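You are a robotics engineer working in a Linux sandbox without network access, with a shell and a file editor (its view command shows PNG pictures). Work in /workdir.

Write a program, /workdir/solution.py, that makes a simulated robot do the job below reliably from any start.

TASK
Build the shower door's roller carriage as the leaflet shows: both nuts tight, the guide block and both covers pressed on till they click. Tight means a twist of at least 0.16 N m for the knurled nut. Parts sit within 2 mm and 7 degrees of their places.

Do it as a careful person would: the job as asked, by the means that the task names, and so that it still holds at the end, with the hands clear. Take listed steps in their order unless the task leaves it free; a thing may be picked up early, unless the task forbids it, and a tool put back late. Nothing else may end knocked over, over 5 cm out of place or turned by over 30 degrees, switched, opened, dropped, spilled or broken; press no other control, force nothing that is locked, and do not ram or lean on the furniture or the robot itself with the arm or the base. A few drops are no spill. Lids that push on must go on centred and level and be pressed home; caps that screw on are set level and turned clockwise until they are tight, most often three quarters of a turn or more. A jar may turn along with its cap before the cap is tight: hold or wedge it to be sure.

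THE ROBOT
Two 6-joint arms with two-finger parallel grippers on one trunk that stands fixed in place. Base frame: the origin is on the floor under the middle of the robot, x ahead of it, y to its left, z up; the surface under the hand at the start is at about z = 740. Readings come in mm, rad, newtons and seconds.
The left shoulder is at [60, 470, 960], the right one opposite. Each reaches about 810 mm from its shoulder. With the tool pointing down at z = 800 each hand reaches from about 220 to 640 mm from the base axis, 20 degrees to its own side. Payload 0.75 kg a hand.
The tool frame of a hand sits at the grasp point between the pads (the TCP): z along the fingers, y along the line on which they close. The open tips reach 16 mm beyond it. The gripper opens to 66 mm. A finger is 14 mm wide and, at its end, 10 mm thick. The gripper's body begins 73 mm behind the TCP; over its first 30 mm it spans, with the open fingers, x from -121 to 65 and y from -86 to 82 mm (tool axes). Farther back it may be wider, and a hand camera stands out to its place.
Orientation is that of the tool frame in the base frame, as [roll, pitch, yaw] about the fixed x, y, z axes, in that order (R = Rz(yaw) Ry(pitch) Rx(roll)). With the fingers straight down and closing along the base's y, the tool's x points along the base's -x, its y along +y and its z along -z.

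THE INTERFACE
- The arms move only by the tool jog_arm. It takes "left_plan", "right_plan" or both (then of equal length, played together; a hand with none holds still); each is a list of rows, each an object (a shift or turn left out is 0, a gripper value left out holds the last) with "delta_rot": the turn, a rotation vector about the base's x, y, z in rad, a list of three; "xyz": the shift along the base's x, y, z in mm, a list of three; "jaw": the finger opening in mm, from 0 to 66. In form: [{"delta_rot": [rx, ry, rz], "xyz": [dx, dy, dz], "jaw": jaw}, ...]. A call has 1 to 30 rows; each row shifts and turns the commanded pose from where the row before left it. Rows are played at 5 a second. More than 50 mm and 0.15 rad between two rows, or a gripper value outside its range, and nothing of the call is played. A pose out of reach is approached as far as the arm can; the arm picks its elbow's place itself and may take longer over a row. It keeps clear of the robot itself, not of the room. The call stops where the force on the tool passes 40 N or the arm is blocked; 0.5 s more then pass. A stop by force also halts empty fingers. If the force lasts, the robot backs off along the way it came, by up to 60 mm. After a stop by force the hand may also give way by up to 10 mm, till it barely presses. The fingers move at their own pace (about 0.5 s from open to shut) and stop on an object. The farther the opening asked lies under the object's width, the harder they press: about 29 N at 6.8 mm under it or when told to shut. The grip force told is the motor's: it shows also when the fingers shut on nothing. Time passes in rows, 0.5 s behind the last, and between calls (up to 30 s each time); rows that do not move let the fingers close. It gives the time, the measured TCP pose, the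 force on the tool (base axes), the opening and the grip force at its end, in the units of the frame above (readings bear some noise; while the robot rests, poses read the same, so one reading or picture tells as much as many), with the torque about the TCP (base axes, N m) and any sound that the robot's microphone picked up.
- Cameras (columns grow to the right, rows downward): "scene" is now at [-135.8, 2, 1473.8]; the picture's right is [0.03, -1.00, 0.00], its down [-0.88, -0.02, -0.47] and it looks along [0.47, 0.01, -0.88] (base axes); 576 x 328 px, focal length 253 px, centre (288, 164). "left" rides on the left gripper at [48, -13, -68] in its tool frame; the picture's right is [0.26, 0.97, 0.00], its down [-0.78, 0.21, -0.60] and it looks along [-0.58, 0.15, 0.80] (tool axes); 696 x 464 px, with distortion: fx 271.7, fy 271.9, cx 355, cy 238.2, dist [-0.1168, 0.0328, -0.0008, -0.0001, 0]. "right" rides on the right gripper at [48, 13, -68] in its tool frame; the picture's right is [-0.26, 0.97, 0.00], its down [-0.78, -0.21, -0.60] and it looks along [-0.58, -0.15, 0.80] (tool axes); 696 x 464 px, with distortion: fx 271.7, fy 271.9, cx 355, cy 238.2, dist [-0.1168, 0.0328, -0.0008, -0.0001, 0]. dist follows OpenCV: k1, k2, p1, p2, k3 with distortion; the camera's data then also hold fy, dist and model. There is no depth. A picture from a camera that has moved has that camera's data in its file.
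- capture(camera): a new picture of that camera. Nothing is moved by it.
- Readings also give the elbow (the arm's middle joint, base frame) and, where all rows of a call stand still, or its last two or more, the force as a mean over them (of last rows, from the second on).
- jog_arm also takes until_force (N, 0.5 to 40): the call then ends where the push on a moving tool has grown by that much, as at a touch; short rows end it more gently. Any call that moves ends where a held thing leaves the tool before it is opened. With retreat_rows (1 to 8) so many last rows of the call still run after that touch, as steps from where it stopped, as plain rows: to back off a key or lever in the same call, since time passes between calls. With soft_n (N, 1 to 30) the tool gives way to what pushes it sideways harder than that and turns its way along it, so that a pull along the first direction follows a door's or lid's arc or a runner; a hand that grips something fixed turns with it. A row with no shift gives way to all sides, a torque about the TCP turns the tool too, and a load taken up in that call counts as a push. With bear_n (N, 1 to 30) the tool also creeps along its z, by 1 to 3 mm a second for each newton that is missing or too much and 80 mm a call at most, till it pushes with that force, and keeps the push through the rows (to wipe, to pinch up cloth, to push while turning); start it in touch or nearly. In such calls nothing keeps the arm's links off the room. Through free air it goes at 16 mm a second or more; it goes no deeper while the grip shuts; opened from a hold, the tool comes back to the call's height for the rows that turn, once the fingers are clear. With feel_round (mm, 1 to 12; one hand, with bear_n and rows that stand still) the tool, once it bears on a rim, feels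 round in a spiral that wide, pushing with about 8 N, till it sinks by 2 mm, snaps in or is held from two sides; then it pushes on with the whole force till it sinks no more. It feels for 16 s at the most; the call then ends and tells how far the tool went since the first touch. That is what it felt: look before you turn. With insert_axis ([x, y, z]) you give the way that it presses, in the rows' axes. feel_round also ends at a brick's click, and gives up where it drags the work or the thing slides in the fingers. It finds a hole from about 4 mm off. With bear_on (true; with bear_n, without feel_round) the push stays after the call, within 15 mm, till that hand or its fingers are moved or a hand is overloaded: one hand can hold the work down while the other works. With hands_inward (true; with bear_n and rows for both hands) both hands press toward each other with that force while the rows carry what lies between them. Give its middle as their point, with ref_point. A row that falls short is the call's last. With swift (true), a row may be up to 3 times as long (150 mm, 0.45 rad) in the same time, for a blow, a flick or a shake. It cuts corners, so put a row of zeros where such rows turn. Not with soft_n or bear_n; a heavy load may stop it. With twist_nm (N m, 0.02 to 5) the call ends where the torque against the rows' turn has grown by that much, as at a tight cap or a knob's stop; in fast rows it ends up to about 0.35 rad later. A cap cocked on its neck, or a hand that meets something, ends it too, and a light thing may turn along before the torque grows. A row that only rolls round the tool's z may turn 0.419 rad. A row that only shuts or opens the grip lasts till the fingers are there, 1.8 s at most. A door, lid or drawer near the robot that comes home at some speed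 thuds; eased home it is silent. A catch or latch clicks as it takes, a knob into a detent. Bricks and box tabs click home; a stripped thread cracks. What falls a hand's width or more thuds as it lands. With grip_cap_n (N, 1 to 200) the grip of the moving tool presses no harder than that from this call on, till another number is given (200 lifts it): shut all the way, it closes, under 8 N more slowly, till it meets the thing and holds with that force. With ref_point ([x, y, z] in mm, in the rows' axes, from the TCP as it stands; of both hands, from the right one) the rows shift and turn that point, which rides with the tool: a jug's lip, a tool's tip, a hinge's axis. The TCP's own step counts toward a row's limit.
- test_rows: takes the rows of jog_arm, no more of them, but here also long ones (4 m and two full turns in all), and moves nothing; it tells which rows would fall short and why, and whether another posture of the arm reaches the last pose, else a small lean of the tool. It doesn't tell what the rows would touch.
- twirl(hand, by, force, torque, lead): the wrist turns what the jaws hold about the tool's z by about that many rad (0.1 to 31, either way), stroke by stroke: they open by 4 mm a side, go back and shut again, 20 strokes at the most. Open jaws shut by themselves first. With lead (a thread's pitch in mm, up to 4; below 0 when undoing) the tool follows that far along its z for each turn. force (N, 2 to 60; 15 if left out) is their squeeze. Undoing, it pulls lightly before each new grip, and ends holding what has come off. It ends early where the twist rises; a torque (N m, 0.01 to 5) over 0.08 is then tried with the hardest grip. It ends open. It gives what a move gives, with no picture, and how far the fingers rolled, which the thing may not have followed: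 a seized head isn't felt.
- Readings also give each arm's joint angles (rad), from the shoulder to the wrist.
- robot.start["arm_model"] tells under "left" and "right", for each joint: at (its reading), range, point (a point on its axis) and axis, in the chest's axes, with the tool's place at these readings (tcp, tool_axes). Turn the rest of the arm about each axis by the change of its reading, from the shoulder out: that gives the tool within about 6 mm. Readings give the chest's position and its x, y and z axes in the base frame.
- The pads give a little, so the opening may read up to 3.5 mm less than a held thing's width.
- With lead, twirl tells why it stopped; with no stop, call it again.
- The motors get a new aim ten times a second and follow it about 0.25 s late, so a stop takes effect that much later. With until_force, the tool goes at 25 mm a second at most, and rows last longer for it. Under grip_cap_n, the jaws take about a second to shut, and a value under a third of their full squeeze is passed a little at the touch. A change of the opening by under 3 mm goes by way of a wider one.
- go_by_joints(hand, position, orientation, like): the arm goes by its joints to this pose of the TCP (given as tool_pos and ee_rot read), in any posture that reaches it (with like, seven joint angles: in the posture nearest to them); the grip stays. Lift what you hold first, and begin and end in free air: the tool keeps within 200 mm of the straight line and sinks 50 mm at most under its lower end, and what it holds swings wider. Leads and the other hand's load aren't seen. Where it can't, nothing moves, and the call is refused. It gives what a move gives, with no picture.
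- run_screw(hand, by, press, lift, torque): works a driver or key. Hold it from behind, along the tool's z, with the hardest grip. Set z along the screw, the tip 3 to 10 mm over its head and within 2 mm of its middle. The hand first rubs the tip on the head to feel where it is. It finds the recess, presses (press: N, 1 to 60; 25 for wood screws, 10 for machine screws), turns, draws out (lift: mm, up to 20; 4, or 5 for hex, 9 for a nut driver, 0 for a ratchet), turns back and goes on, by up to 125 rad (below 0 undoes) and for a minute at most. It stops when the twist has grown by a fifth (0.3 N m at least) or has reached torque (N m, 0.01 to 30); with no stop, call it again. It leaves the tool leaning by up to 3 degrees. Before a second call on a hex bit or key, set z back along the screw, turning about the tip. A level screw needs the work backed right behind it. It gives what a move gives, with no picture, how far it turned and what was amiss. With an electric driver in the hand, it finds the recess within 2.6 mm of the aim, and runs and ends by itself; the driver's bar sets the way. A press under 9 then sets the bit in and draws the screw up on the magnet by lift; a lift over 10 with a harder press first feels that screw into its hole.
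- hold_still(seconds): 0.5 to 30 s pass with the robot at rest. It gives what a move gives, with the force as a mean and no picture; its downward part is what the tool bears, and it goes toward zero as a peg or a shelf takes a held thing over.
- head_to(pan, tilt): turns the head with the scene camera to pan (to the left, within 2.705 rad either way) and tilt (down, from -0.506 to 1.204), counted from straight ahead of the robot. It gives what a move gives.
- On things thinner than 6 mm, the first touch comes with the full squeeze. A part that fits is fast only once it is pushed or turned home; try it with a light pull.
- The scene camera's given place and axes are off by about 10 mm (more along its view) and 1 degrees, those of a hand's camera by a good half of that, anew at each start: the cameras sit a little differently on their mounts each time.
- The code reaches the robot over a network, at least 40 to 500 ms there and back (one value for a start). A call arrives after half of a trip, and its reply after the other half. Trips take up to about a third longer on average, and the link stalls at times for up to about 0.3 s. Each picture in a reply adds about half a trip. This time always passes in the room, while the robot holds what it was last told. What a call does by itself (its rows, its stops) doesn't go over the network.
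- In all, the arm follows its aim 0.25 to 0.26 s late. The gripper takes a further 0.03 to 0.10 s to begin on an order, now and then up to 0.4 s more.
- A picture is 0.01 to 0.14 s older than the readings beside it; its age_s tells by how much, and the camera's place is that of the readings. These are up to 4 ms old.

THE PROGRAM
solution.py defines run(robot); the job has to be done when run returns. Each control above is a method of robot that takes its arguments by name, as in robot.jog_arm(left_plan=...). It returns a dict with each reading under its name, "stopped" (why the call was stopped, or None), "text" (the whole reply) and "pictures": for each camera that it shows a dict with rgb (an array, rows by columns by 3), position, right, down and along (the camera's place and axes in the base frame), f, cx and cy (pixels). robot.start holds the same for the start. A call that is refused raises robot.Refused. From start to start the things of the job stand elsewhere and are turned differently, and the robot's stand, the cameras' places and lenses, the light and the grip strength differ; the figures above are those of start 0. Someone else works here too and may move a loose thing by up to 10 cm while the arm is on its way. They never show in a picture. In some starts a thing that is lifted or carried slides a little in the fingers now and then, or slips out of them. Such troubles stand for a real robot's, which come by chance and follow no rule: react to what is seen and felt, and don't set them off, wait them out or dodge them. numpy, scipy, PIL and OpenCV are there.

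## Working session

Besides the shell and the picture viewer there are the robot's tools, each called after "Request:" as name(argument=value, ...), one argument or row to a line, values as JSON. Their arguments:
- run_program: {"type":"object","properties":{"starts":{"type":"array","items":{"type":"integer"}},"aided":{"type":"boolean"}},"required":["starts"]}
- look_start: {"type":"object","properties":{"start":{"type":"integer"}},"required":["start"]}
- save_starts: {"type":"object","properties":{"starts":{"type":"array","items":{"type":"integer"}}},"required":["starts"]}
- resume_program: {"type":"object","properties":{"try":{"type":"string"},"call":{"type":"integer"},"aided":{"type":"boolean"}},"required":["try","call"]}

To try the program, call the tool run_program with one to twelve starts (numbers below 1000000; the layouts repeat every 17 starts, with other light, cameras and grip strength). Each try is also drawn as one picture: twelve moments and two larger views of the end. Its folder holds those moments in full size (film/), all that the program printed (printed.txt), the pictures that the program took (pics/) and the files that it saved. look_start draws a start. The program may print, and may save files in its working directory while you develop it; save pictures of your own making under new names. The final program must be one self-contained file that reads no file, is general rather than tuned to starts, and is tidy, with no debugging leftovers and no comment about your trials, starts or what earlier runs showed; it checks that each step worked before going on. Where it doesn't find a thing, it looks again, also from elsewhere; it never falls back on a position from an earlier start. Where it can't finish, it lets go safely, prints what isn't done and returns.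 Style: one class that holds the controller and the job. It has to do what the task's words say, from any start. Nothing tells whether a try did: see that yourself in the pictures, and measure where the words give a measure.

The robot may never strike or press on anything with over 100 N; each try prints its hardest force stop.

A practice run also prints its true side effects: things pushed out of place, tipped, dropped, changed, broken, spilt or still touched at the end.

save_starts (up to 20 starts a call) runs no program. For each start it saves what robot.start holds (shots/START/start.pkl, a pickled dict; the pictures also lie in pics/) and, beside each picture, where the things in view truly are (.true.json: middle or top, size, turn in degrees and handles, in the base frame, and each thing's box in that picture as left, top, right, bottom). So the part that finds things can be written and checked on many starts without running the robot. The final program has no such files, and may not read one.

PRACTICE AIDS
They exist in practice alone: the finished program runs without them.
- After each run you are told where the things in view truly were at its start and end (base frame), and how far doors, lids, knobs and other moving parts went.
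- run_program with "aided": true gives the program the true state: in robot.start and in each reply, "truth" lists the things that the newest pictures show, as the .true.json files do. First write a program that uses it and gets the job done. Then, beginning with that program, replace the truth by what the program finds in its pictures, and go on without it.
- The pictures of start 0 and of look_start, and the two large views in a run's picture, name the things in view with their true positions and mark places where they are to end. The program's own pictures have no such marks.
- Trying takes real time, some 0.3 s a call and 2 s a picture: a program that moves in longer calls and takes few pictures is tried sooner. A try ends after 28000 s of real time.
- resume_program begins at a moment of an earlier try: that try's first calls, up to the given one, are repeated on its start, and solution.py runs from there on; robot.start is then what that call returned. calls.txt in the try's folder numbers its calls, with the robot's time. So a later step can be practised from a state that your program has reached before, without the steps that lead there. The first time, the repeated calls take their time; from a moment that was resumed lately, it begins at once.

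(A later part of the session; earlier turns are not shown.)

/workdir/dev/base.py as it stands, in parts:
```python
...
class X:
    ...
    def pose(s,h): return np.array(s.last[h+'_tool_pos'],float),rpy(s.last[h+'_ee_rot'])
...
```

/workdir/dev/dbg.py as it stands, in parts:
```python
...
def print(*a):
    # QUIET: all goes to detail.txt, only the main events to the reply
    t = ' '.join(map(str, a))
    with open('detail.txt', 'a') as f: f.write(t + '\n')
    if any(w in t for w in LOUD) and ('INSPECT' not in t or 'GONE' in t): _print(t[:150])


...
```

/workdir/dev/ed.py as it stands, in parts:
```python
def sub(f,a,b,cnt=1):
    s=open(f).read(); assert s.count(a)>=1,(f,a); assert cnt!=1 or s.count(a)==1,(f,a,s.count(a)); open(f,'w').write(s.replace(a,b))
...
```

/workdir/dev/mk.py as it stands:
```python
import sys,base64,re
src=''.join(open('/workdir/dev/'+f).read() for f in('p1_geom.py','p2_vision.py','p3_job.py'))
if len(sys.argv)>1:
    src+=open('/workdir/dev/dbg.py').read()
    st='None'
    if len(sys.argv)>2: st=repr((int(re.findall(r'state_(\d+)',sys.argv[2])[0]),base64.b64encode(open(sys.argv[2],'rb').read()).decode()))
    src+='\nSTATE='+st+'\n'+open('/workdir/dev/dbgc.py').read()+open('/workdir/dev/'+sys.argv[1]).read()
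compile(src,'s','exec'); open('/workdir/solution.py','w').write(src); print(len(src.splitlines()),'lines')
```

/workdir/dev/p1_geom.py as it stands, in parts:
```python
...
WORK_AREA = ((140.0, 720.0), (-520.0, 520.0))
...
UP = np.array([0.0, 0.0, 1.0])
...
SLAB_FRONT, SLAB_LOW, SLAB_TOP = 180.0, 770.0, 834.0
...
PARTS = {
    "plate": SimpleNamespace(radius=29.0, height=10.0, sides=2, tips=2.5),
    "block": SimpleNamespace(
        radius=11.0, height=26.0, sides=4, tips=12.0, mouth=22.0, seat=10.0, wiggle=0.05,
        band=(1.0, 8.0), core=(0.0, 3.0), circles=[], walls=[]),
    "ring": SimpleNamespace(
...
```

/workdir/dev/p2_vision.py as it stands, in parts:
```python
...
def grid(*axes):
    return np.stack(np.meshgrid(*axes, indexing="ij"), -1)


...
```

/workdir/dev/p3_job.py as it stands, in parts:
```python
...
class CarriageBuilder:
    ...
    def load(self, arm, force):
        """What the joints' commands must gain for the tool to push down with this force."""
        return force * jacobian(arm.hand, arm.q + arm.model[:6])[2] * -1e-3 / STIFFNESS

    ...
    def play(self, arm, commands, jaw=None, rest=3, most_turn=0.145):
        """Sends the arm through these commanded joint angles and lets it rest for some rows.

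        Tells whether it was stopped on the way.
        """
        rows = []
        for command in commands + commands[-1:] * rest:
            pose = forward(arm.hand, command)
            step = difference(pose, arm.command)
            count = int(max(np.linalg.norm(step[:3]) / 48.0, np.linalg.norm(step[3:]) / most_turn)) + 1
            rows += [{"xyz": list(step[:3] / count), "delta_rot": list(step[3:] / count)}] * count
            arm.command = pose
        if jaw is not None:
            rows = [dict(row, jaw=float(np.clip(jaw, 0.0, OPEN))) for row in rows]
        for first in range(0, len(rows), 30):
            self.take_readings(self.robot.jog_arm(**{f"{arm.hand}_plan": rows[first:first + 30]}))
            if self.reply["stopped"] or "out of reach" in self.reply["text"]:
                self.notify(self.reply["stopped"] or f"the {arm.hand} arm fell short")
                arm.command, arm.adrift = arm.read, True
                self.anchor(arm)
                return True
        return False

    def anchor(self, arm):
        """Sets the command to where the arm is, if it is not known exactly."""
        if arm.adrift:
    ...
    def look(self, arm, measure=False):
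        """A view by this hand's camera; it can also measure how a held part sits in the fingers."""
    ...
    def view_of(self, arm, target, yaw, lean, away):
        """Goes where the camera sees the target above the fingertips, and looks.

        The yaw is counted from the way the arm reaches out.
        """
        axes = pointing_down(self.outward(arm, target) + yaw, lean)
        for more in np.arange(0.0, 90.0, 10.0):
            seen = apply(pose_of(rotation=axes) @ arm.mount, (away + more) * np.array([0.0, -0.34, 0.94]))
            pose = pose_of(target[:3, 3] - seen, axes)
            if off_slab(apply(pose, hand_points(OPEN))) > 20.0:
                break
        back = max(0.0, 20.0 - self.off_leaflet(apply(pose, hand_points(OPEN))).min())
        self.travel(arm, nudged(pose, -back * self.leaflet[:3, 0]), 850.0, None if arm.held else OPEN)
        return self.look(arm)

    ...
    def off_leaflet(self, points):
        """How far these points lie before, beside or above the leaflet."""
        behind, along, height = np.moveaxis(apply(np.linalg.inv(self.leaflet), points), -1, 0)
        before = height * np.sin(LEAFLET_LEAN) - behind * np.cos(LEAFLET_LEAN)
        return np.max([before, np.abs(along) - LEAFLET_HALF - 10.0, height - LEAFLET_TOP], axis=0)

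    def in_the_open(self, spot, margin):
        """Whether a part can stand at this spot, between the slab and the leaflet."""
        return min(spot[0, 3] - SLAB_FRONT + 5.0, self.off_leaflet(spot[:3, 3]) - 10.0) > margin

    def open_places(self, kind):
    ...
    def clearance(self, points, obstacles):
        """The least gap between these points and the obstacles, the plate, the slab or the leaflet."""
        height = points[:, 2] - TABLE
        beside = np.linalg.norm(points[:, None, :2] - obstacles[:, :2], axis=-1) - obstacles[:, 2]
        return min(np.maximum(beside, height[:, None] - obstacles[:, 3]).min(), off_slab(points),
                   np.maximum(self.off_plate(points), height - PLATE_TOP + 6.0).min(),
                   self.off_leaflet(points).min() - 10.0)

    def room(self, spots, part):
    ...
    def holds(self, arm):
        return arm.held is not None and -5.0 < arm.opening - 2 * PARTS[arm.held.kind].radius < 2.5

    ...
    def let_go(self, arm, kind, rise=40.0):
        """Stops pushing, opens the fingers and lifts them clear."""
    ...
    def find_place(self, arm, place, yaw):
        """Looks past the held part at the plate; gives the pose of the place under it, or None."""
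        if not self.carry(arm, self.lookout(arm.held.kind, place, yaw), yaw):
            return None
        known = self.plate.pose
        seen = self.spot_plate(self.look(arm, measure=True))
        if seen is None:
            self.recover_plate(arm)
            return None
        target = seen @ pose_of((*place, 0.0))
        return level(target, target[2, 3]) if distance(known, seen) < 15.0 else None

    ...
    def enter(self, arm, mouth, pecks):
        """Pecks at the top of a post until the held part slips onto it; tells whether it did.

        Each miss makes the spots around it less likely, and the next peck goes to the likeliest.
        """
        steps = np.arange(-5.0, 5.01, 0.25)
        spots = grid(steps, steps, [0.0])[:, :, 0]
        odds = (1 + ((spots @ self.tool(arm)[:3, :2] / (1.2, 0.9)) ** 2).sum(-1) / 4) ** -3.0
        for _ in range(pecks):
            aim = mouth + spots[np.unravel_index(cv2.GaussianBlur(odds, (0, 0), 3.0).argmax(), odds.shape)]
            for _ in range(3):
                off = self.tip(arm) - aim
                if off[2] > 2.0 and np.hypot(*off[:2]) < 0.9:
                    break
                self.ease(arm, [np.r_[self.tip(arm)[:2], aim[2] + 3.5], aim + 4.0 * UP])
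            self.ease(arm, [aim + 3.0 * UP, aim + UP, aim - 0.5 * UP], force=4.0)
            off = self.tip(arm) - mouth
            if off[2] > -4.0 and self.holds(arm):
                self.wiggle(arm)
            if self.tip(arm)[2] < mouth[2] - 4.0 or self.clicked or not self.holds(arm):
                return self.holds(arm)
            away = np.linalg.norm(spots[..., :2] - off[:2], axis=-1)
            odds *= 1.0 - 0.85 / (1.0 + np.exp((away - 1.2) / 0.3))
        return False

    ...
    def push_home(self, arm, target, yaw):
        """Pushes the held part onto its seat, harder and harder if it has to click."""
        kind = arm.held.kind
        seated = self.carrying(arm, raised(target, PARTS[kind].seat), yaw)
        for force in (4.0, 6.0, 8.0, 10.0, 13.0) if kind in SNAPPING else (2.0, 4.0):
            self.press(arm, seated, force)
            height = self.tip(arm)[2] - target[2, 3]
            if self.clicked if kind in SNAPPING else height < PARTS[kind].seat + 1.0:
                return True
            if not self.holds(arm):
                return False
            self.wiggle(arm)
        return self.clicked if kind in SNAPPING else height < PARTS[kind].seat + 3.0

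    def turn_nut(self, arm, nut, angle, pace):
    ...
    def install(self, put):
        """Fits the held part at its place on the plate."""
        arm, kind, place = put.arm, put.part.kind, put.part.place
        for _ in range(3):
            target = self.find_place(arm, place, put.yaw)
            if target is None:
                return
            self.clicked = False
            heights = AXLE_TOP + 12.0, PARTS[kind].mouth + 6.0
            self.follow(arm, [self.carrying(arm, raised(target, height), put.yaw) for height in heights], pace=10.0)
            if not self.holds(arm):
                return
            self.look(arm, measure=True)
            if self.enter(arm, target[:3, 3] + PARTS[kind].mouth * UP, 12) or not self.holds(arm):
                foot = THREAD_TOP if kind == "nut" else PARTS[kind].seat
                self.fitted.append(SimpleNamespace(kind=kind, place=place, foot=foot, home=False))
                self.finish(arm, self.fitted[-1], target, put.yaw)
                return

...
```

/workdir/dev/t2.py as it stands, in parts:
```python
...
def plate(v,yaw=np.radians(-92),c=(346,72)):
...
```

View /workdir/runs/034_start1011/film.png

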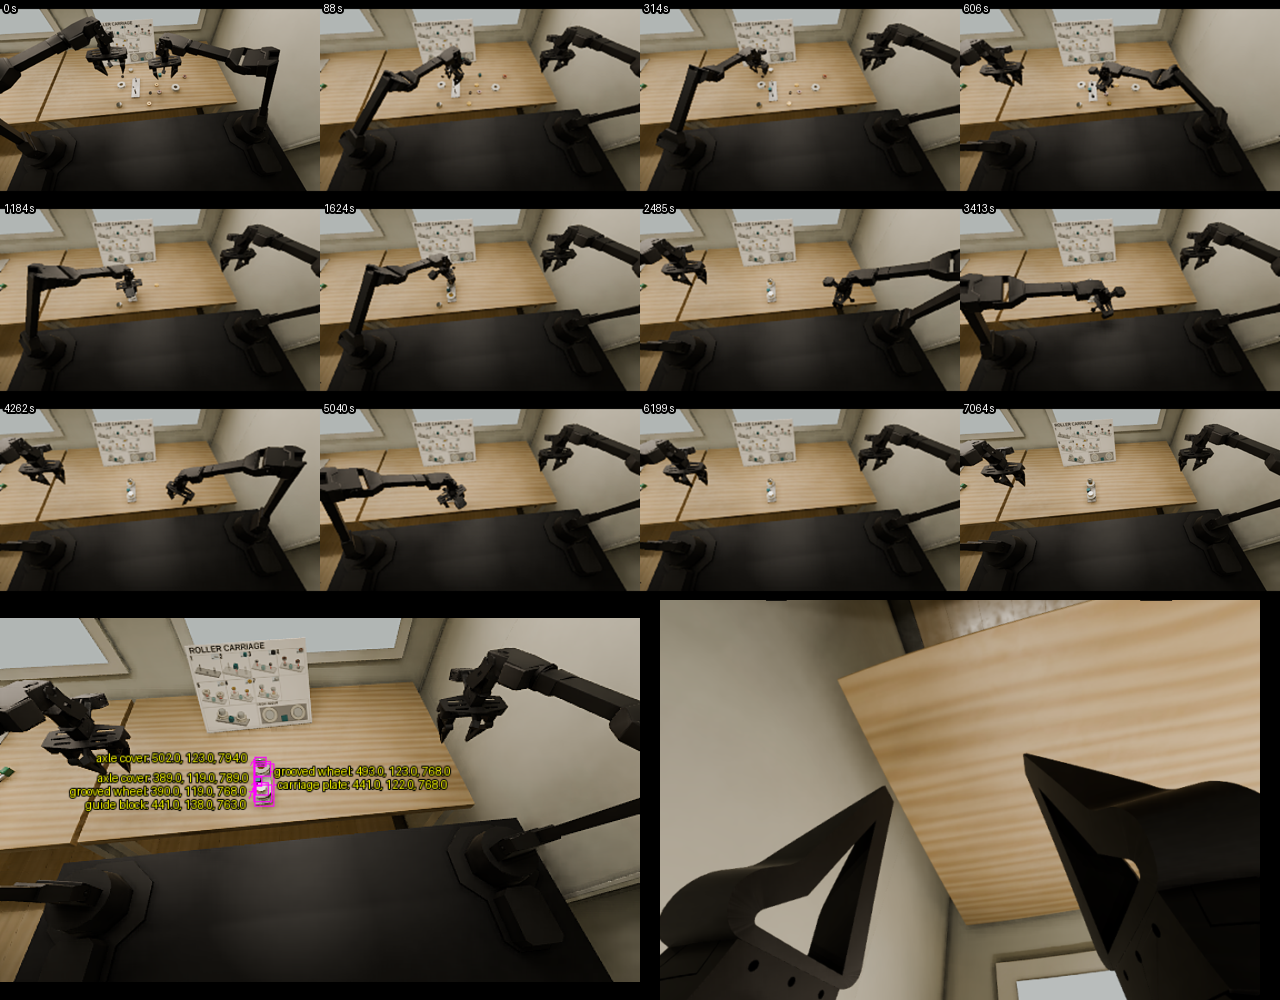

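```bash
cd /workdir; cat > dev/t32.py <<'E'
import pickle, numpy as np
log = pickle.load(open('/workdir/runs/034_start1011/log.pkl','rb'))
print(type(log), len(log))
for i in range(986, 998):
    e = log[i]
    try:
        print(i, e[0] if isinstance(e,(tuple,list)) else e.keys())
        r = e[2] if isinstance(e,(tuple,list)) else e
        if 'right_tool_pos' in r: print('   ', r['right_tool_pos'], r['right_ee_rot'], r['right_contact_force'], r['right_joint angles'], r.get('stopped'))
    except Exception as x: print(x)
E
python3 dev/t32.py; python3 - <<'E'
import json,glob,numpy as np
xs=[]
for f in glob.glob('/workdir/shots/*/pics/*scene.true.json')+glob.glob('/workdir/shots/*/*scene.true.json'):
    d=json.load(open(f))
    d=d if isinstance(d,list) else d.get('things',d)
    xs.append((f,d))
print(len(xs)); print(xs[0][1] if xs else None)
E
```

```text
<class 'list'> 1916
986 dict_keys(['stopped', 'text', 'clock', 'left_tool_pos', 'left_ee_rot', 'left_contact_force', 'left_mean force', 'left_moment', 'left_width', 'left_grip_force', 'left_joint angles', 'left_elbow', 'right_tool_pos', 'right_ee_rot', 'right_contact_force', 'right_mean force', 'right_moment', 'right_width', 'right_grip_force', 'right_joint angles', 'right_elbow', "right joints allow a turn about the tool's z of", 'chest position', 'chest axes', 'head pan, tilt', 'truth', 'n', 'call', 'args', 'tag'])
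    [199.3, -291.5, 870.4] [-3.135, 0.007, -0.557] [-6.4, -5.1, -0.6] [0.902, -0.202, 0.0, 2.485, 0.009, 0.853, -1.689] None
987 dict_keys(['stopped', 'text', 'taken', 'truth', 'n', 'call', 'args', 'tag'])
988 dict_keys(['stopped', 'text', 'clock', 'left_tool_pos', 'left_ee_rot', 'left_contact_force', 'left_moment', 'left_width', 'left_grip_force', 'left_joint angles', 'left_elbow', 'right_tool_pos', 'right_ee_rot', 'right_contact_force', 'right_moment', 'right_width', 'right_grip_force', 'right_joint angles', 'right_elbow', "right joints allow a turn about the tool's z of", 'chest position', 'chest axes', 'head pan, tilt', 'truth', 'n', 'call', 'args', 'tag'])
    [239.9, -415.0, 872.8] [3.136, 0.021, -2.864] [6.8, 3.3, -2.5] [0.291, -0.356, 0.0, 2.611, 0.007, 0.866, 0.009] None
989 dict_keys(['stopped', 'text', 'clock', 'left_tool_pos', 'left_ee_rot', 'left_contact_force', 'left_moment', 'left_width', 'left_grip_force', 'left_joint angles', 'left_elbow', 'right_tool_pos', 'right_ee_rot', 'right_contact_force', 'right_moment', 'right_width', 'right_grip_force', 'right_joint angles', 'right_elbow', "right joints allow a turn about the tool's z of", 'chest position', 'chest axes', 'head pan, tilt', 'truth', 'n', 'call', 'args', 'tag'])
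    [282.1, -536.2, 850.2] [3.127, -0.012, 1.106] [4.1, 5.4, 6.8] [-0.298, -0.131, 0.0, 2.503, 0.016, 0.754, 1.724] None
990 dict_keys(['stopped', 'text', 'clock', 'left_tool_pos', 'left_ee_rot', 'left_contact_force', 'left_mean force', 'left_moment', 'left_width', 'left_grip_force', 'left_joint angles', 'left_elbow', 'right_tool_pos', 'right_ee_rot', 'right_contact_force', 'right_mean force', 'right_moment', 'right_width', 'right_grip_force', 'right_joint angles', 'right_elbow', "right joints allow a turn about the tool's z of", 'chest position', 'chest axes', 'head pan, tilt', 'truth', 'n', 'call', 'args', 'tag'])
    [282.4, -537.0, 827.3] [3.13, -0.014, 1.089] [3.9, 11.4, 12.1] [-0.302, -0.052, 0.0, 2.527, 0.021, 0.653, 1.733] None
991 dict_keys(['stopped', 'text', 'taken', 'truth', 'n', 'call', 'args', 'tag'])
992 dict_keys(['stopped', 'text', 'clock', 'left_tool_pos', 'left_ee_rot', 'left_contact_force', 'left_moment', 'left_width', 'left_grip_force', 'left_joint angles', 'left_elbow', 'right_tool_pos', 'right_ee_rot', 'right_contact_force', 'right_moment', 'right_width', 'right_grip_force', 'right_joint angles', 'right_elbow', "right joints allow a turn about the tool's z of", 'chest position', 'chest axes', 'head pan, tilt', 'stops so far', 'stopped in row 6 (right hand)', 'truth', 'n', 'call', 'args', 'tag'])
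    [277.5, -528.9, 844.6] [-3.114, -0.028, 1.197] [1.0, 0.2, 1.8] [-0.291, -0.108, 0.0, 2.505, 0.044, 0.77, 1.62] stopped in row 6 (right hand): the arm was blocked (hand on something outside); the commanded pose is now the measured one
993 dict_keys(['stopped', 'text', 'clock', 'left_tool_pos', 'left_ee_rot', 'left_contact_force', 'left_moment', 'left_width', 'left_grip_force', 'left_joint angles', 'left_elbow', 'right_tool_pos', 'right_ee_rot', 'right_contact_force', 'right_moment', 'right_width', 'right_grip_force', 'right_joint angles', 'right_elbow', 'chest position', 'chest axes', 'head pan, tilt', 'stops so far', 'truth', 'n', 'call', 'args', 'tag'])
    [277.3, -529.1, 844.5] [-3.114, -0.026, 1.196] [-0.1, 0.8, 2.8] [-0.291, -0.108, 0.0, 2.505, 0.042, 0.77, 1.623] None
994 dict_keys(['stopped', 'text', 'clock', 'left_tool_pos', 'left_ee_rot', 'left_contact_force', 'left_moment', 'left_width', 'left_grip_force', 'left_joint angles', 'left_elbow', 'right_tool_pos', 'right_ee_rot', 'right_contact_force', 'right_moment', 'right_width', 'right_grip_force', 'right_joint angles', 'right_elbow', "right joints allow a turn about the tool's z of", 'chest position', 'chest axes', 'head pan, tilt', 'stops so far', 'stopped in row 8 (right hand)', 'truth', 'n', 'call', 'args', 'tag'])
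    [277.2, -522.3, 872.6] [-3.114, -0.054, 1.382] [3.0, 4.2, -1.4] [-0.283, -0.194, 0.0, 2.466, 0.065, 0.904, 1.435] stopped in row 8 (right hand): the arm was blocked (hand on something outside); the commanded pose is now the measured one
995 dict_keys(['stopped', 'text', 'clock', 'left_tool_pos', 'left_ee_rot', 'left_contact_force', 'left_moment', 'left_width', 'left_grip_force', 'left_joint angles', 'left_elbow', 'right_tool_pos', 'right_ee_rot', 'right_contact_force', 'right_moment', 'right_width', 'right_grip_force', 'right_joint angles', 'right_elbow', 'chest position', 'chest axes', 'head pan, tilt', 'stops so far', 'truth', 'n', 'call', 'args', 'tag'])
    [277.0, -522.5, 872.6] [-3.112, -0.052, 1.369] [-0.6, 2.0, 1.9] [-0.284, -0.194, 0.0, 2.466, 0.065, 0.902, 1.447] None
996 dict_keys(['stopped', 'text', 'clock', 'left_tool_pos', 'left_ee_rot', 'left_contact_force', 'left_mean force', 'left_moment', 'left_width', 'left_grip_force', 'left_joint angles', 'left_elbow', 'right_tool_pos', 'right_ee_rot', 'right_contact_force', 'right_mean force', 'right_moment', 'right_width', 'right_grip_force', 'right_joint angles', 'right_elbow', "right joints allow a turn about the tool's z of", 'chest position', 'chest axes', 'head pan, tilt', 'stops so far', 'truth', 'n', 'call', 'args', 'tag'])
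    [291.5, -547.4, 823.4] [3.138, 0.003, 2.81] [1.1, 0.7, 6.3] [-0.326, 0.0, 0.0, 2.482, 0.005, 0.656, 0.0] None
997 dict_keys(['stopped', 'text', 'taken', 'truth', 'n', 'call', 'args', 'tag'])
17
[{'name': 'carriage plate', 'centre': [289.0, 36.0, 768.0], 'size': [170.0, 58.0, 56.0], 'yaw': 87.0, 'tilt': 0, 'foot_top_z': [740.0, 796.0], 'box': [213, 166, 261, 191]}, {'name': 'spacer ring', 'centre': [326.0, -105.0, 745.0], 'size': [19.0, 19.0, 10.0], 'yaw': 110.0, 'tilt': 0, 'foot_top_z': [740.0, 750.0]}, {'name': 'ball bearing', 'centre': [398.0, 236.0, 747.0], 'size': [29.0, 29.0, 14.0], 'yaw': -157.0, 'tilt': 0, 'foot_top_z': [740.0, 754.0], 'box': [175, 165, 185, 174]}, {'name': 'grooved wheel', 'centre': [486.0, 34.0, 749.0], 'size': [56.0, 55.0, 18.0], 'yaw': -107.0, 'tilt': 0, 'foot_top_z': [740.0, 758.0], 'box': [220, 132, 235, 145]}, {'name': 'spacer ring', 'centre': [246.0, -219.0, 745.0], 'size': [19.0, 19.0, 10.0], 'yaw': -92.0, 'tilt': 0, 'foot_top_z': [740.0, 750.0]}, {'name': 'ball bearing', 'centre': [504.0, -216.0, 747.0], 'size': [29.0, 29.0, 14.0], 'yaw': -32.0, 'tilt': 0, 'foot_top_z': [740.0, 754.0], 'box': [279, 117, 286, 124]}, {'name': 'grooved wheel', 'centre': [480.0, -304.0, 749.0], 'size': [56.0, 55.0, 18.0], 'yaw': 86.0, 'tilt': 0, 'foot_top_z': [740.0, 758.0], 'box': [297, 113, 309, 125]}, {'name': 'knurled nut', 'centre': [383.0, -99.0, 747.0], 'size': [27.0, 27.0, 14.0], 'yaw': 11.0, 'tilt': 0, 'foot_top_z': [740.0, 754.0], 'box': [261, 145, 268, 152]}, {'name': 'axle cover', 'centre': [388.0, 162.0, 750.0], 'size': [35.0, 35.0, 21.0], 'yaw': 167.0, 'tilt': 0, 'foot_top_z': [740.0, 761.0], 'box': [194, 161, 205, 171]}, {'name': 'knurled nut', 'centre': [341.0, 249.0, 747.0], 'size': [27.0, 27.0, 14.0], 'yaw': -79.0, 'tilt': 0, 'foot_top_z':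 [740.0, 754.0], 'box': [173, 179, 182, 187]}, {'name': 'axle cover', 'centre': [400.0, -177.0, 750.0], 'size': [35.0, 35.0, 21.0], 'yaw': -103.0, 'tilt': 0, 'foot_top_z': [740.0, 761.0], 'box': [277, 135, 286, 145]}, {'name': 'guide block', 'centre': [501.0, -65.0, 753.0], 'size': [22.0, 22.0, 26.0], 'yaw': -43.0, 'tilt': 0, 'foot_top_z': [740.0, 766.0], 'box': [246, 125, 253, 133]}, {'name': 'leaflet', 'centre': [675.0, -136.0, 873.0], 'size': [420.0, 193.0, 265.0], 'yaw': -95.0, 'tilt': 0, 'foot_top_z': [740.0, 1005.0], 'box': [188, 31, 303, 123]}]
```

```bash
cd /workdir; python3 - <<'E'
import json,glob,numpy as np
ys=[]
for f in glob.glob('/workdir/shots/*/pics/*scene.true.json')+glob.glob('/workdir/shots/*/*scene.true.json'):
    d=json.load(open(f)); d=d if isinstance(d,list) else d.get('things',d)
    y=[t['centre'][1] for t in d if t['name']!='leaflet']
    ys.append((int(f.split('/')[3]),min(y),max(y)))
print(sorted(ys))
E
cat dev/ed.py; grep -n "WORK_AREA" dev/p*.py
```

```text
[(0, -394.0, 230.0), (1, -249.0, 309.0), (2, -334.0, 218.0), (3, -304.0, 249.0), (4, -225.0, 254.0), (5, -267.0, 356.0), (6, -225.0, 393.0), (7, -370.0, 202.0), (8, -273.0, 199.0), (9, -263.0, 291.0), (10, -212.0, 292.0), (11, -178.0, 213.0), (12, -321.0, 275.0), (13, -370.0, 251.0), (14, -338.0, 241.0), (15, -279.0, 415.0), (16, -225.0, 232.0)]
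def sub(f,a,b,cnt=1):
    s=open(f).read(); assert s.count(a)>=1,(f,a); assert cnt!=1 or s.count(a)==1,(f,a,s.count(a)); open(f,'w').write(s.replace(a,b))
def block(f,start,end,new):
    s=open(f).read(); i=s.index(start); j=s.index(end,i); open(f,'w').write(s[:i]+new+s[j:])
G,V,J,D='p1_geom.py','p2_vision.py','p3_job.py','dbgc.py'
dev/p1_geom.py:15:WORK_AREA = ((140.0, 720.0), (-520.0, 520.0))
dev/p2_vision.py:288:            for (low, high), at in zip(WORK_AREA, view.pose[:2, 3])]
dev/p3_job.py:18:        self.leaflet = pose_of((2 * WORK_AREA[0][1], 0.0, TABLE))
```

```bash
cd /workdir/dev; python3 - <<'E'
from ed import *
sub(G,'''WORK_AREA = ((140.0, 720.0), (-520.0, 520.0))
''','''WORK_AREA = ((140.0, 720.0), (-520.0, 520.0))
# How far to either side any point of a hand may go, and how far those points lie from the tool's axis.
SIDE_LIMIT, HAND_SWING = 600.0, 125.0
''')
sub(J,'''        back = max(0.0, 20.0 - self.off_leaflet(''','''        pose[1, 3] = np.clip(pose[1, 3], HAND_SWING - SIDE_LIMIT, SIDE_LIMIT - HAND_SWING)
        back = max(0.0, 20.0 - self.off_leaflet(''')
sub(J,'''        """Whether a part can stand at this spot, between the slab and the leaflet."""
        return min(spot[0, 3] - SLAB_FRONT + 5.0, self.off_leaflet(spot[:3, 3]) - 10.0) > margin
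''','''        """Whether a part can stand at this spot, in the work area between the slab and the leaflet."""
        return min(spot[0, 3] - SLAB_FRONT + 5.0, self.off_leaflet(spot[:3, 3]) - 10.0,
                   WORK_AREA[1][1] - abs(spot[1, 3])) > margin
''')
sub(J,'''        """The least gap between these points and the obstacles, the plate, the slab or the leaflet."""''',
'''        """The least gap between these points and the obstacles, the plate, the slab, the leaflet or the sides."""''')
sub(J,'''                   self.off_leaflet(points).min() - 10.0)
''','''                   self.off_leaflet(points).min() - 10.0, SIDE_LIMIT - np.abs(points[:, 1]).max())
''')
sub(J,'''            return True
        self.let_go(arm, part.kind)
        return False
''','''            return True
        self.let_go(arm, part.kind)
        part.evidence, self.last_seen = 0.0, part.pose
        return False
''')
sub(J,'''        steps = np.arange(-5.0, 5.01, 0.25)
        spots = grid(steps, steps, [0.0])[:, :, 0]
''','''        self.look(arm, measure=True)
        steps = np.arange(-5.0, 5.01, 0.25)
        spots = grid(steps, steps, [0.0])[:, :, 0]
''')
sub(J,'''            if not self.holds(arm):
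                return
            self.look(arm, measure=True)
            if self.enter(arm, target[:3, 3] + PARTS[kind].mouth * UP, 12) or not self.holds(arm):
''','''            entered = self.holds(arm) and self.enter(arm, target[:3, 3] + PARTS[kind].mouth * UP, 12)
            if entered or not self.holds(arm):
''')
sub(J,'''        """Fits the held part at its place on the plate."""''','''        """Fits the held part at its place on the plate; one that slips out above its post may have fallen onto it."""''')
E
grep -n "enter(" p3_job.py dbgc.py; python3 mk.py; python3 lint.py; sed -n '/def height_on_post/,/^def /p' p2_vision.py
```

```text
p3_job.py:960:    def enter(self, arm, mouth, pecks):
p3_job.py:1130:            entered = self.holds(arm) and self.enter(arm, target[:3, 3] + PARTS[kind].mouth * UP, 12)
dbgc.py:57:    def enter(s,arm,mouth,*a):
dbgc.py:58:        s.mouth=mouth; n=s.robot.n; ok=super().enter(arm,mouth,*a); s.say('enter',arm.held.kind,ok,s.robot.n-n); return ok
1982 lines
lines 1982 long []
unused ['__init__']
unused in tool {'self'}
unused in joints {'self'}
unused in within_reach {'self'}
unused in outward {'self'}
unused in load {'self'}
unused in commanded {'self'}
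unused in measure_mount {'self'}
unused in holds {'self'}
unused in carrying {'self'}
unused in turn_over {'self'}
attrs never read set() {None}
def height_on_post(view, kind, post):
    """How high a part's foot is on the post that stands at this pose; None if it does not show there."""
    outline, heights = part_outline(kind), np.arange(PARTS[kind].seat - 4.0, AXLE_TOP + 4.0, 0.4)
    edges = outline(apply(np.linalg.inv(raised(post, heights[0])), view.pose[:3, 3]))
    scores = shift_scores(view, edges, post, heights[:, None] * UP)
    doubt = (0.3, 0.3, 2.0, 0.002, 0.002, 0.002)
    fit = fit_outline(view, outline, raised(post, heights[scores.argmax()]), doubt, (2.5, 2, 1.5))
    return fit.pose[2, 3] - post[2, 3] if fit.seen > 0.5 and fit.match > 0.53 and scores.max() > 1.2 else None


def fit_part(view, kind, guess, reach, sink=1.0):
```

```bash
cd /workdir; cp solution.py dev/bak3/final_v3.py; mkdir -p dev/bak4; cp dev/p1_geom.py dev/p2_vision.py dev/p3_job.py dev/bak4/; python3 -c "import ast;ast.parse(open('solution.py').read())"; grep -c "truth" solution.py
```

```text
0
```

Request:
run_program(
  starts=[1989,1990,1991,1992,1993,1994,1995,1996,1997,1998,1999,2002],
)

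```text
start 1989: the program ran to its end; ended at 1171 s after 602 calls; force stops 0; side effects: none; picture: runs/035_start1989/film.png
truly, at the start (base frame, mm): carriage plate middle [364.0, -115.0, 768.0], turned 159.0 degrees; spacer ring middle [535.0, -78.0, 745.0], turned 0.0 degrees; ball bearing middle [339.0, 60.0, 747.0], turned 34.0 degrees; grooved wheel middle [456.0, 8.0, 749.0], turned 159.0 degrees; spacer ring middle [489.0, -223.0, 745.0], turned 118.0 degrees; ball bearing middle [504.0, -126.0, 747.0], turned -66.0 degrees; grooved wheel middle [379.0, -244.0, 749.0], turned 125.0 degrees; knurled nut middle [473.0, 81.0, 747.0], turned -146.0 degrees; axle cover middle [463.0, 230.0, 750.0], turned -49.0 degrees; knurled nut middle [449.0, -333.0, 747.0], turned -120.0 degrees; axle cover middle [476.0, 139.0, 750.0], turned 166.0 degrees; guide block middle [359.0, -394.0, 753.0], turned -46.0 degrees
truly, at the end (base frame, mm): carriage plate middle [357.0, -118.0, 768.0], turned 158.0 degrees; grooved wheel middle [404.0, -139.0, 768.0], turned -172.0 degrees; grooved wheel middle [307.0, -99.0, 768.0], turned 103.0 degrees; knurled nut middle [404.0, -138.0, 781.0], turned -115.0 degrees; axle cover middle [404.0, -138.0, 789.0], turned -94.0 degrees; axle cover middle [308.0, -100.0, 789.0], turned 132.0 degrees; guide block middle [362.0, -103.0, 763.0], turned -22.0 degrees
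The carriage is built. The block and covers clicked; the nuts took 0.40 and 0.48 N m.

start 1990: the program ran to its end; ended at 1181 s after 529 calls; force stops 0; side effects: none; picture: runs/035_start1990/film.png
truly, at the start (base frame, mm): carriage plate middle [346.0, 72.0, 768.0], turned -92.0 degrees; spacer ring middle [368.0, 197.0, 745.0], turned -56.0 degrees; ball bearing middle [330.0, 288.0, 747.0], turned -4.0 degrees; grooved wheel middle [423.0, 309.0, 749.0], turned 89.0 degrees; spacer ring middle [452.0, -120.0, 745.0], turned -106.0 degrees; ball bearing middle [279.0, -164.0, 747.0], turned -153.0 degrees; grooved wheel middle [449.0, -24.0, 749.0], turned 105.0 degrees; knurled nut middle [341.0, -85.0, 747.0], turned 151.0 degrees; axle cover middle [267.0, 123.0, 750.0], turned 144.0 degrees; knurled nut middle [424.0, 165.0, 747.0], turned -2.0 degrees; axle cover middle [484.0, 162.0, 750.0], turned 137.0 degrees; guide block middle [339.0, -249.0, 753.0], turned -110.0 degrees; leaflet middle [697.0, 54.0, 873.0], turned -96.0 degrees
truly, at the end (base frame, mm): carriage plate middle [340.0, 75.0, 768.0], turned -90.0 degrees; grooved wheel middle [341.0, 127.0, 768.0], turned -25.0 degrees; grooved wheel middle [341.0, 24.0, 768.0], turned 89.0 degrees; axle cover middle [341.0, 23.0, 789.0], turned 146.0 degrees; axle cover middle [341.0, 127.0, 789.0], turned -162.0 degrees; guide block middle [324.0, 75.0, 763.0], turned 0.0 degrees
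At 802 s: stopped in row 7 (right hand): the held thing left the tool; the commanded pose is now the measured one.
At 803 s: a nut has to be looked for.
At 803 s: the nut is not in the right hand.
The carriage is built. The block and covers clicked; the nuts took 0.34 and 0.38 N m.

start 1991: the program ran to its end; ended at 1142 s after 589 calls; force stops 0; side effects: none; picture: runs/035_start1991/film.png
truly, at the start (base frame, mm): carriage plate middle [396.0, -48.0, 768.0], turned 8.0 degrees; spacer ring middle [237.0, 5.0, 745.0], turned -22.0 degrees; ball bearing middle [550.0, 113.0, 747.0], turned 35.0 degrees; grooved wheel middle [427.0, 218.0, 749.0], turned 180.0 degrees; spacer ring middle [398.0, -334.0, 745.0], turned 157.0 degrees; ball bearing middle [348.0, 30.0, 747.0], turned 104.0 degrees; grooved wheel middle [431.0, -204.0, 749.0], turned -96.0 degrees; knurled nut middle [547.0, -64.0, 747.0], turned -157.0 degrees; axle cover middle [452.0, -135.0, 750.0], turned -70.0 degrees; knurled nut middle [417.0, 109.0, 747.0], turned 65.0 degrees; axle cover middle [559.0, -215.0, 750.0], turned 79.0 degrees; guide block middle [245.0, -209.0, 753.0], turned 134.0 degrees; leaflet middle [722.0, -27.0, 873.0], turned -87.0 degrees
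truly, at the end (base frame, mm): carriage plate middle [391.0, -64.0, 768.0], turned 4.0 degrees; grooved wheel middle [443.0, -59.0, 768.0], turned -73.0 degrees; ball bearing middle [339.0, -67.0, 767.0], turned -94.0 degrees; grooved wheel middle [339.0, -66.0, 768.0], turned 98.0 degrees; axle cover middle [339.0, -67.0, 789.0], turned -10.0 degrees; knurled nut middle [339.0, -67.0, 781.0], turned 80.0 degrees; axle cover middle [443.0, -60.0, 789.0], turned 113.0 degrees; guide block middle [392.0, -80.0, 763.0], turned 94.0 degrees
The carriage is built. The block and covers clicked; the nuts took 0.40 and 0.36 N m.

start 1992: the program ran to its end; ended at 1093 s after 561 calls; force stops 0; side effects: none; picture: runs/035_start1992/film.png
truly, at the start (base frame, mm): carriage plate middle [289.0, 36.0, 768.0], turned 87.0 degrees; spacer ring middle [326.0, -105.0, 745.0], turned 110.0 degrees; ball bearing middle [398.0, 236.0, 747.0], turned -157.0 degrees; grooved wheel middle [486.0, 34.0, 749.0], turned -107.0 degrees; spacer ring middle [246.0, -219.0, 745.0], turned -92.0 degrees; ball bearing middle [504.0, -216.0, 747.0], turned -32.0 degrees; grooved wheel middle [480.0, -304.0, 749.0], turned 86.0 degrees; knurled nut middle [383.0, -99.0, 747.0], turned 11.0 degrees; axle cover middle [388.0, 162.0, 750.0], turned 167.0 degrees; knurled nut middle [341.0, 249.0, 747.0], turned -79.0 degrees; axle cover middle [400.0, -177.0, 750.0], turned -103.0 degrees; guide block middle [501.0, -65.0, 753.0], turned -43.0 degrees; leaflet middle [675.0, -136.0, 873.0], turned -95.0 degrees
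truly, at the end (base frame, mm): carriage plate middle [293.0, 39.0, 768.0], turned 87.0 degrees; grooved wheel middle [295.0, 90.0, 768.0], turned -103.0 degrees; grooved wheel middle [289.0, -14.0, 768.0], turned 167.0 degrees; knurled nut middle [289.0, -13.0, 781.0], turned 5.0 degrees; axle cover middle [295.0, 90.0, 789.0], turned -177.0 degrees; axle cover middle [289.0, -13.0, 789.0], turned -111.0 degrees; guide block middle [309.0, 38.0, 763.0], turned 88.0 degrees
At 298 s: a ring is not where it was.
The carriage is built. The block and covers clicked; the nuts took 0.44 and 0.44 N m.

start 1993: the program ran to its end; ended at 1211 s after 546 calls; force stops 0; side effects: none; picture: runs/035_start1993/film.png
truly, at the start (base frame, mm): carriage plate middle [288.0, 65.0, 768.0], turned -87.0 degrees; spacer ring middle [478.0, 14.0, 745.0], turned -8.0 degrees; ball bearing middle [335.0, 254.0, 747.0], turned 145.0 degrees; grooved wheel middle [392.0, 36.0, 749.0], turned -62.0 degrees; spacer ring middle [430.0, -142.0, 745.0], turned 13.0 degrees; ball bearing middle [490.0, 114.0, 747.0], turned 92.0 degrees; grooved wheel middle [501.0, -112.0, 749.0], turned -5.0 degrees; knurled nut middle [215.0, 0.0, 747.0], turned -70.0 degrees; axle cover middle [430.0, 137.0, 750.0], turned -78.0 degrees; knurled nut middle [298.0, 189.0, 747.0], turned 15.0 degrees; axle cover middle [274.0, -225.0, 750.0], turned 45.0 degrees; guide block middle [223.0, -50.0, 753.0], turned -103.0 degrees
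truly, at the end (base frame, mm): carriage plate middle [280.0, 66.0, 768.0], turned -87.0 degrees; grooved wheel middle [278.0, 118.0, 768.0], turned -142.0 degrees; grooved wheel middle [283.0, 14.0, 768.0], turned 111.0 degrees; knurled nut middle [284.0, 14.0, 781.0], turned 31.0 degrees; axle cover middle [278.0, 118.0, 789.0], turned -94.0 degrees; axle cover middle [284.0, 14.0, 789.0], turned 75.0 degrees; guide block middle [264.0, 65.0, 763.0], turned 94.0 degrees
The carriage is built. The block and covers clicked; the nuts took 0.35 and 0.40 N m.

start 1994: the program ran to its end; ended at 1319 s after 606 calls; force stops 0; side effects: none; picture: runs/035_start1994/film.png
truly, at the start (base frame, mm): carriage plate middle [462.0, 74.0, 768.0], turned -86.0 degrees; spacer ring middle [473.0, 356.0, 745.0], turned 9.0 degrees; ball bearing middle [365.0, 189.0, 747.0], turned 88.0 degrees; grooved wheel middle [601.0, 191.0, 749.0], turned -62.0 degrees; spacer ring middle [572.0, 100.0, 745.0], turned -95.0 degrees; ball bearing middle [433.0, -74.0, 747.0], turned -105.0 degrees; grooved wheel middle [540.0, -207.0, 749.0], turned 93.0 degrees; knurled nut middle [502.0, -267.0, 747.0], turned -179.0 degrees; axle cover middle [429.0, 284.0, 750.0], turned -143.0 degrees; knurled nut middle [359.0, 128.0, 747.0], turned -149.0 degrees; axle cover middle [543.0, -59.0, 750.0], turned 2.0 degrees; guide block middle [638.0, -134.0, 753.0], turned -173.0 degrees
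truly, at the end (base frame, mm): carriage plate middle [431.0, 109.0, 768.0], turned -88.0 degrees; grooved wheel middle [430.0, 162.0, 768.0], turned -1.0 degrees; grooved wheel middle [435.0, 58.0, 768.0], turned -42.0 degrees; axle cover middle [430.0, 161.0, 789.0], turned -141.0 degrees; axle cover middle [434.0, 57.0, 789.0], turned 43.0 degrees; guide block middle [415.0, 109.0, 763.0], turned -88.0 degrees
The carriage is built. The block and covers clicked; the nuts took 0.42 and 0.39 N m.

start 1995: the program ran to its end; ended at 1225 s after 603 calls; force stops 0; side effects: none; picture: runs/035_start1995/film.png
truly, at the start (base frame, mm): carriage plate middle [321.0, 155.0, 768.0], turned 107.0 degrees; ball bearing middle [376.0, 286.0, 747.0], turned 96.0 degrees; grooved wheel middle [325.0, 393.0, 749.0], turned -158.0 degrees; spacer ring middle [369.0, -33.0, 745.0], turned 97.0 degrees; ball bearing middle [442.0, 240.0, 747.0], turned -30.0 degrees; grooved wheel middle [255.0, -78.0, 749.0], turned 170.0 degrees; knurled nut middle [500.0, -225.0, 747.0], turned 85.0 degrees; axle cover middle [564.0, 267.0, 750.0], turned -10.0 degrees; knurled nut middle [465.0, -67.0, 747.0], turned -82.0 degrees; axle cover middle [524.0, -2.0, 750.0], turned -123.0 degrees; guide block middle [322.0, -89.0, 753.0], turned 17.0 degrees; leaflet middle [690.0, -36.0, 873.0], turned -84.0 degrees
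truly, at the end (base frame, mm): carriage plate middle [315.0, 164.0, 768.0], turned 104.0 degrees; grooved wheel middle [301.0, 213.0, 768.0], turned -176.0 degrees; grooved wheel middle [326.0, 114.0, 768.0], turned 33.0 degrees; axle cover middle [302.0, 214.0, 789.0], turned -21.0 degrees; axle cover middle [326.0, 113.0, 789.0], turned -130.0 degrees; guide block middle [330.0, 168.0, 763.0], turned -77.0 degrees
At 474 s: stopped in row 10 (right hand): the held thing left the tool; the commanded pose is now the measured one.
At 475 s: a nut has to be looked for.
At 475 s: the nut is not in the right hand.
At 602 s: stopped in row 7 (left hand): the held thing left the tool; the commanded pose is now the measured one.
At 603 s: a nut has to be looked for.
At 603 s: the nut is not in the left hand.
The carriage is built. The block and covers clicked; the nuts took 0.37 and 0.37 N m.

start 1996: the program ran to its end; ended at 1286 s after 625 calls; force stops 0; side effects: none; picture: runs/035_start1996/film.png
truly, at the start (base frame, mm): carriage plate middle [458.0, 111.0, 768.0], turned 170.0 degrees; spacer ring middle [342.0, 200.0, 745.0], turned -174.0 degrees; ball bearing middle [439.0, 34.0, 747.0], turned 64.0 degrees; grooved wheel middle [419.0, 202.0, 749.0], turned -99.0 degrees; spacer ring middle [377.0, -237.0, 745.0], turned -41.0 degrees; ball bearing middle [380.0, -370.0, 747.0], turned 177.0 degrees; grooved wheel middle [261.0, -251.0, 749.0], turned 180.0 degrees; knurled nut middle [384.0, -320.0, 747.0], turned 113.0 degrees; axle cover middle [344.0, -84.0, 750.0], turned -178.0 degrees; knurled nut middle [535.0, -25.0, 747.0], turned -1.0 degrees; axle cover middle [271.0, 41.0, 750.0], turned 71.0 degrees; guide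 block middle [412.0, -175.0, 753.0], turned -94.0 degrees; leaflet middle [724.0, 19.0, 873.0], turned -91.0 degrees
truly, at the end (base frame, mm): carriage plate middle [452.0, 117.0, 768.0], turned 171.0 degrees; grooved wheel middle [400.0, 124.0, 768.0], turned 173.0 degrees; grooved wheel middle [503.0, 108.0, 768.0], turned -142.0 degrees; axle cover middle [503.0, 108.0, 789.0], turned 142.0 degrees; axle cover middle [401.0, 124.0, 789.0], turned -17.0 degrees; guide block middle [455.0, 133.0, 763.0], turned 172.0 degrees
At 136 s: a block is not where it was.
The carriage is built. The block and covers clicked; the nuts took 0.28 and 0.37 N m.

start 1997: the program ran to its end; ended at 1352 s after 681 calls; force stops 0; side effects: none; picture: runs/035_start1997/film.png
truly, at the start (base frame, mm): carriage plate middle [475.0, 91.0, 768.0], turned 177.0 degrees; spacer ring middle [592.0, 189.0, 745.0], turned 155.0 degrees; ball bearing middle [417.0, -68.0, 747.0], turned -8.0 degrees; grooved wheel middle [505.0, 192.0, 749.0], turned 109.0 degrees; spacer ring middle [420.0, -6.0, 745.0], turned 168.0 degrees; ball bearing middle [540.0, -273.0, 747.0], turned 120.0 degrees; grooved wheel middle [443.0, -186.0, 749.0], turned 110.0 degrees; knurled nut middle [481.0, -56.0, 747.0], turned 50.0 degrees; axle cover middle [646.0, 126.0, 750.0], turned 21.0 degrees; knurled nut middle [330.0, 8.0, 747.0], turned -66.0 degrees; axle cover middle [339.0, 199.0, 750.0], turned -95.0 degrees; guide block middle [570.0, -90.0, 753.0], turned -176.0 degrees
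truly, at the end (base frame, mm): carriage plate middle [452.0, 129.0, 768.0], turned -176.0 degrees; grooved wheel middle [399.0, 125.0, 768.0], turned 29.0 degrees; grooved wheel middle [503.0, 131.0, 768.0], turned 83.0 degrees; axle cover middle [504.0, 131.0, 789.0], turned -61.0 degrees; axle cover middle [400.0, 125.0, 789.0], turned -111.0 degrees; guide block middle [451.0, 145.0, 763.0], turned -176.0 degrees
At 172 s: a block is not where it was.
At 180 s: a block is not where it was.
At 188 s: a block is not where it was.
At 196 s: a block is not where it was.
At 204 s: a block is not where it was.
At 212 s: a block is not where it was.
The carriage is built. The block and covers clicked; the nuts took 0.36 and 0.46 N m.

start 1998: the program ran to its end; ended at 1233 s after 588 calls; force stops 0; side effects: none; picture: runs/035_start1998/film.png
truly, at the start (base frame, mm): carriage plate middle [365.0, -19.0, 768.0], turned 10.0 degrees; spacer ring middle [566.0, 291.0, 745.0], turned 158.0 degrees; ball bearing middle [350.0, 184.0, 747.0], turned 145.0 degrees; grooved wheel middle [299.0, 102.0, 749.0], turned -64.0 degrees; spacer ring middle [557.0, 182.0, 745.0], turned 49.0 degrees; ball bearing middle [339.0, -263.0, 747.0], turned -93.0 degrees; grooved wheel middle [358.0, -135.0, 749.0], turned 159.0 degrees; knurled nut middle [554.0, -160.0, 747.0], turned -26.0 degrees; axle cover middle [495.0, 172.0, 750.0], turned 20.0 degrees; knurled nut middle [645.0, 195.0, 747.0], turned 102.0 degrees; axle cover middle [498.0, 8.0, 750.0], turned -164.0 degrees; guide block middle [506.0, -158.0, 753.0], turned -172.0 degrees; leaflet middle [746.0, -55.0, 873.0], turned -91.0 degrees
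truly, at the end (base frame, mm): carriage plate middle [361.0, -24.0, 768.0], turned -1.0 degrees; grooved wheel middle [310.0, -22.0, 768.0], turned -163.0 degrees; grooved wheel middle [413.0, -24.0, 768.0], turned -44.0 degrees; knurled nut middle [413.0, -24.0, 781.0], turned -107.0 degrees; axle cover middle [309.0, -22.0, 789.0], turned 6.0 degrees; axle cover middle [413.0, -24.0, 789.0], turned -84.0 degrees; guide block middle [361.0, -40.0, 763.0], turned -91.0 degrees
The carriage is built. The block and covers clicked; the nuts took 0.36 and 0.43 N m.

start 1999: the program ran to its end; ended at 1173 s after 572 calls; force stops 0; side effects: none; picture: runs/035_start1999/film.png
truly, at the start (base frame, mm): carriage plate middle [256.0, 27.0, 768.0], turned -93.0 degrees; ball bearing middle [375.0, 271.0, 747.0], turned 97.0 degrees; grooved wheel middle [467.0, 292.0, 749.0], turned 96.0 degrees; spacer ring middle [380.0, -74.0, 745.0], turned 86.0 degrees; ball bearing middle [404.0, -128.0, 747.0], turned -154.0 degrees; grooved wheel middle [379.0, 130.0, 749.0], turned 27.0 degrees; knurled nut middle [467.0, -76.0, 747.0], turned 38.0 degrees; axle cover middle [449.0, -11.0, 750.0], turned 7.0 degrees; knurled nut middle [390.0, 17.0, 747.0], turned -147.0 degrees; axle cover middle [463.0, -212.0, 750.0], turned 82.0 degrees; guide block middle [277.0, -128.0, 753.0], turned -62.0 degrees; leaflet middle [669.0, -22.0, 873.0], turned -79.0 degrees
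truly, at the end (base frame, mm): carriage plate middle [250.0, 28.0, 768.0], turned -96.0 degrees; grooved wheel middle [247.0, -24.0, 768.0], turned 168.0 degrees; ball bearing middle [256.0, 79.0, 767.0], turned -11.0 degrees; grooved wheel middle [256.0, 79.0, 768.0], turned -55.0 degrees; axle cover middle [256.0, 79.0, 789.0], turned 117.0 degrees; knurled nut middle [246.0, -24.0, 781.0], turned -131.0 degrees; axle cover middle [246.0, -24.0, 789.0], turned -168.0 degrees; guide block middle [234.0, 29.0, 763.0], turned -95.0 degrees
The carriage is built. The block and covers clicked; the nuts took 0.41 and 0.50 N m.

start 2002: the program ran to its end; ended at 1236 s after 623 calls; force stops 0; side effects: none; picture: runs/035_start2002/film.png
truly, at the start (base frame, mm): carriage plate middle [414.0, 7.0, 768.0], turned -167.0 degrees; spacer ring middle [456.0, -87.0, 745.0], turned -58.0 degrees; ball bearing middle [423.0, 99.0, 747.0], turned 33.0 degrees; grooved wheel middle [548.0, 251.0, 749.0], turned 88.0 degrees; spacer ring middle [451.0, -226.0, 745.0], turned 95.0 degrees; ball bearing middle [523.0, 145.0, 747.0], turned 88.0 degrees; grooved wheel middle [613.0, -268.0, 749.0], turned -135.0 degrees; knurled nut middle [433.0, -280.0, 747.0], turned -123.0 degrees; axle cover middle [515.0, -103.0, 750.0], turned -84.0 degrees; knurled nut middle [497.0, -200.0, 747.0], turned 124.0 degrees; axle cover middle [351.0, -155.0, 750.0], turned 88.0 degrees; guide block middle [533.0, -370.0, 753.0], turned -87.0 degrees; leaflet middle [807.0, -150.0, 873.0], turned -91.0 degrees
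truly, at the end (base frame, mm): carriage plate middle [374.0, 29.0, 768.0], turned -158.0 degrees; grooved wheel middle [422.0, 48.0, 768.0], turned 60.0 degrees; grooved wheel middle [326.0, 9.0, 768.0], turned 119.0 degrees; axle cover middle [326.0, 8.0, 789.0], turned -47.0 degrees; axle cover middle [422.0, 48.0, 789.0], turned 12.0 degrees; guide block middle [368.0, 44.0, 763.0], turned -68.0 degrees
The carriage is built. The block and covers clicked; the nuts took 0.35 and 0.40 N m.
```

```bash
cd /workdir; awk '$2>150 && $2<235' runs/035_start1997/calls.txt | tr '\n' ';'; ls runs/035_start1997/pics | grep png | sed -n '25,70p' | tr '\n' ' '
```

```text
64 150.9 s jog_arm;65 152.5 s jog_arm;66 154.1 s jog_arm;67 155.8 s jog_arm;68 156.8 s jog_arm;69 158.2 s jog_arm;70 160.9 s jog_arm;71 163.9 s jog_arm;72 164.0 s capture;73 168.1 s jog_arm;74 171.9 s jog_arm;75 172.0 s capture;76 175.2 s jog_arm;77 175.3 s capture;78 180.0 s jog_arm;79 180.1 s capture;80 183.2 s jog_arm;81 183.3 s capture;82 187.7 s jog_arm;83 187.8 s capture;84 190.9 s jog_arm;85 191.1 s capture;86 195.6 s jog_arm;87 195.7 s capture;88 198.8 s jog_arm;89 199.0 s capture;90 203.8 s jog_arm;91 203.9 s capture;92 207.1 s jog_arm;93 207.2 s capture;94 212.0 s jog_arm;95 212.1 s capture;96 215.3 s jog_arm;97 215.4 s capture;98 219.8 s jog_arm;99 220.0 s capture;100 223.1 s jog_arm;101 225.4 s jog_arm;102 225.5 s capture;103 227.0 s jog_arm;104 229.1 s jog_arm;105 233.3 s jog_arm;106 233.4 s capture;061_left.png 064_left.png 066_left.png 069_left.png 072_left.png 089_left.png 093_right.png 095_right.png 097_right.png 100_right.png 102_right.png 104_right.png 107_right.png 109_right.png 111_right.png 114_right.png 116_right.png 118_right.png 121_right.png 124_right.png 129_right.png 138_left.png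 142_left.png 148_left.png 150_left.png 159_left.png 162_left.png 165_left.png 169_left.png 177_left.png 180_left.png 185_left.png 187_left.png 200_left.png 202_left.png 205_left.png 210_left.png 217_left.png 221_left.png 226_left.png 228_left.png 242_left.png 246_right.png 249_right.png 253_right.png 262_left.png 
```

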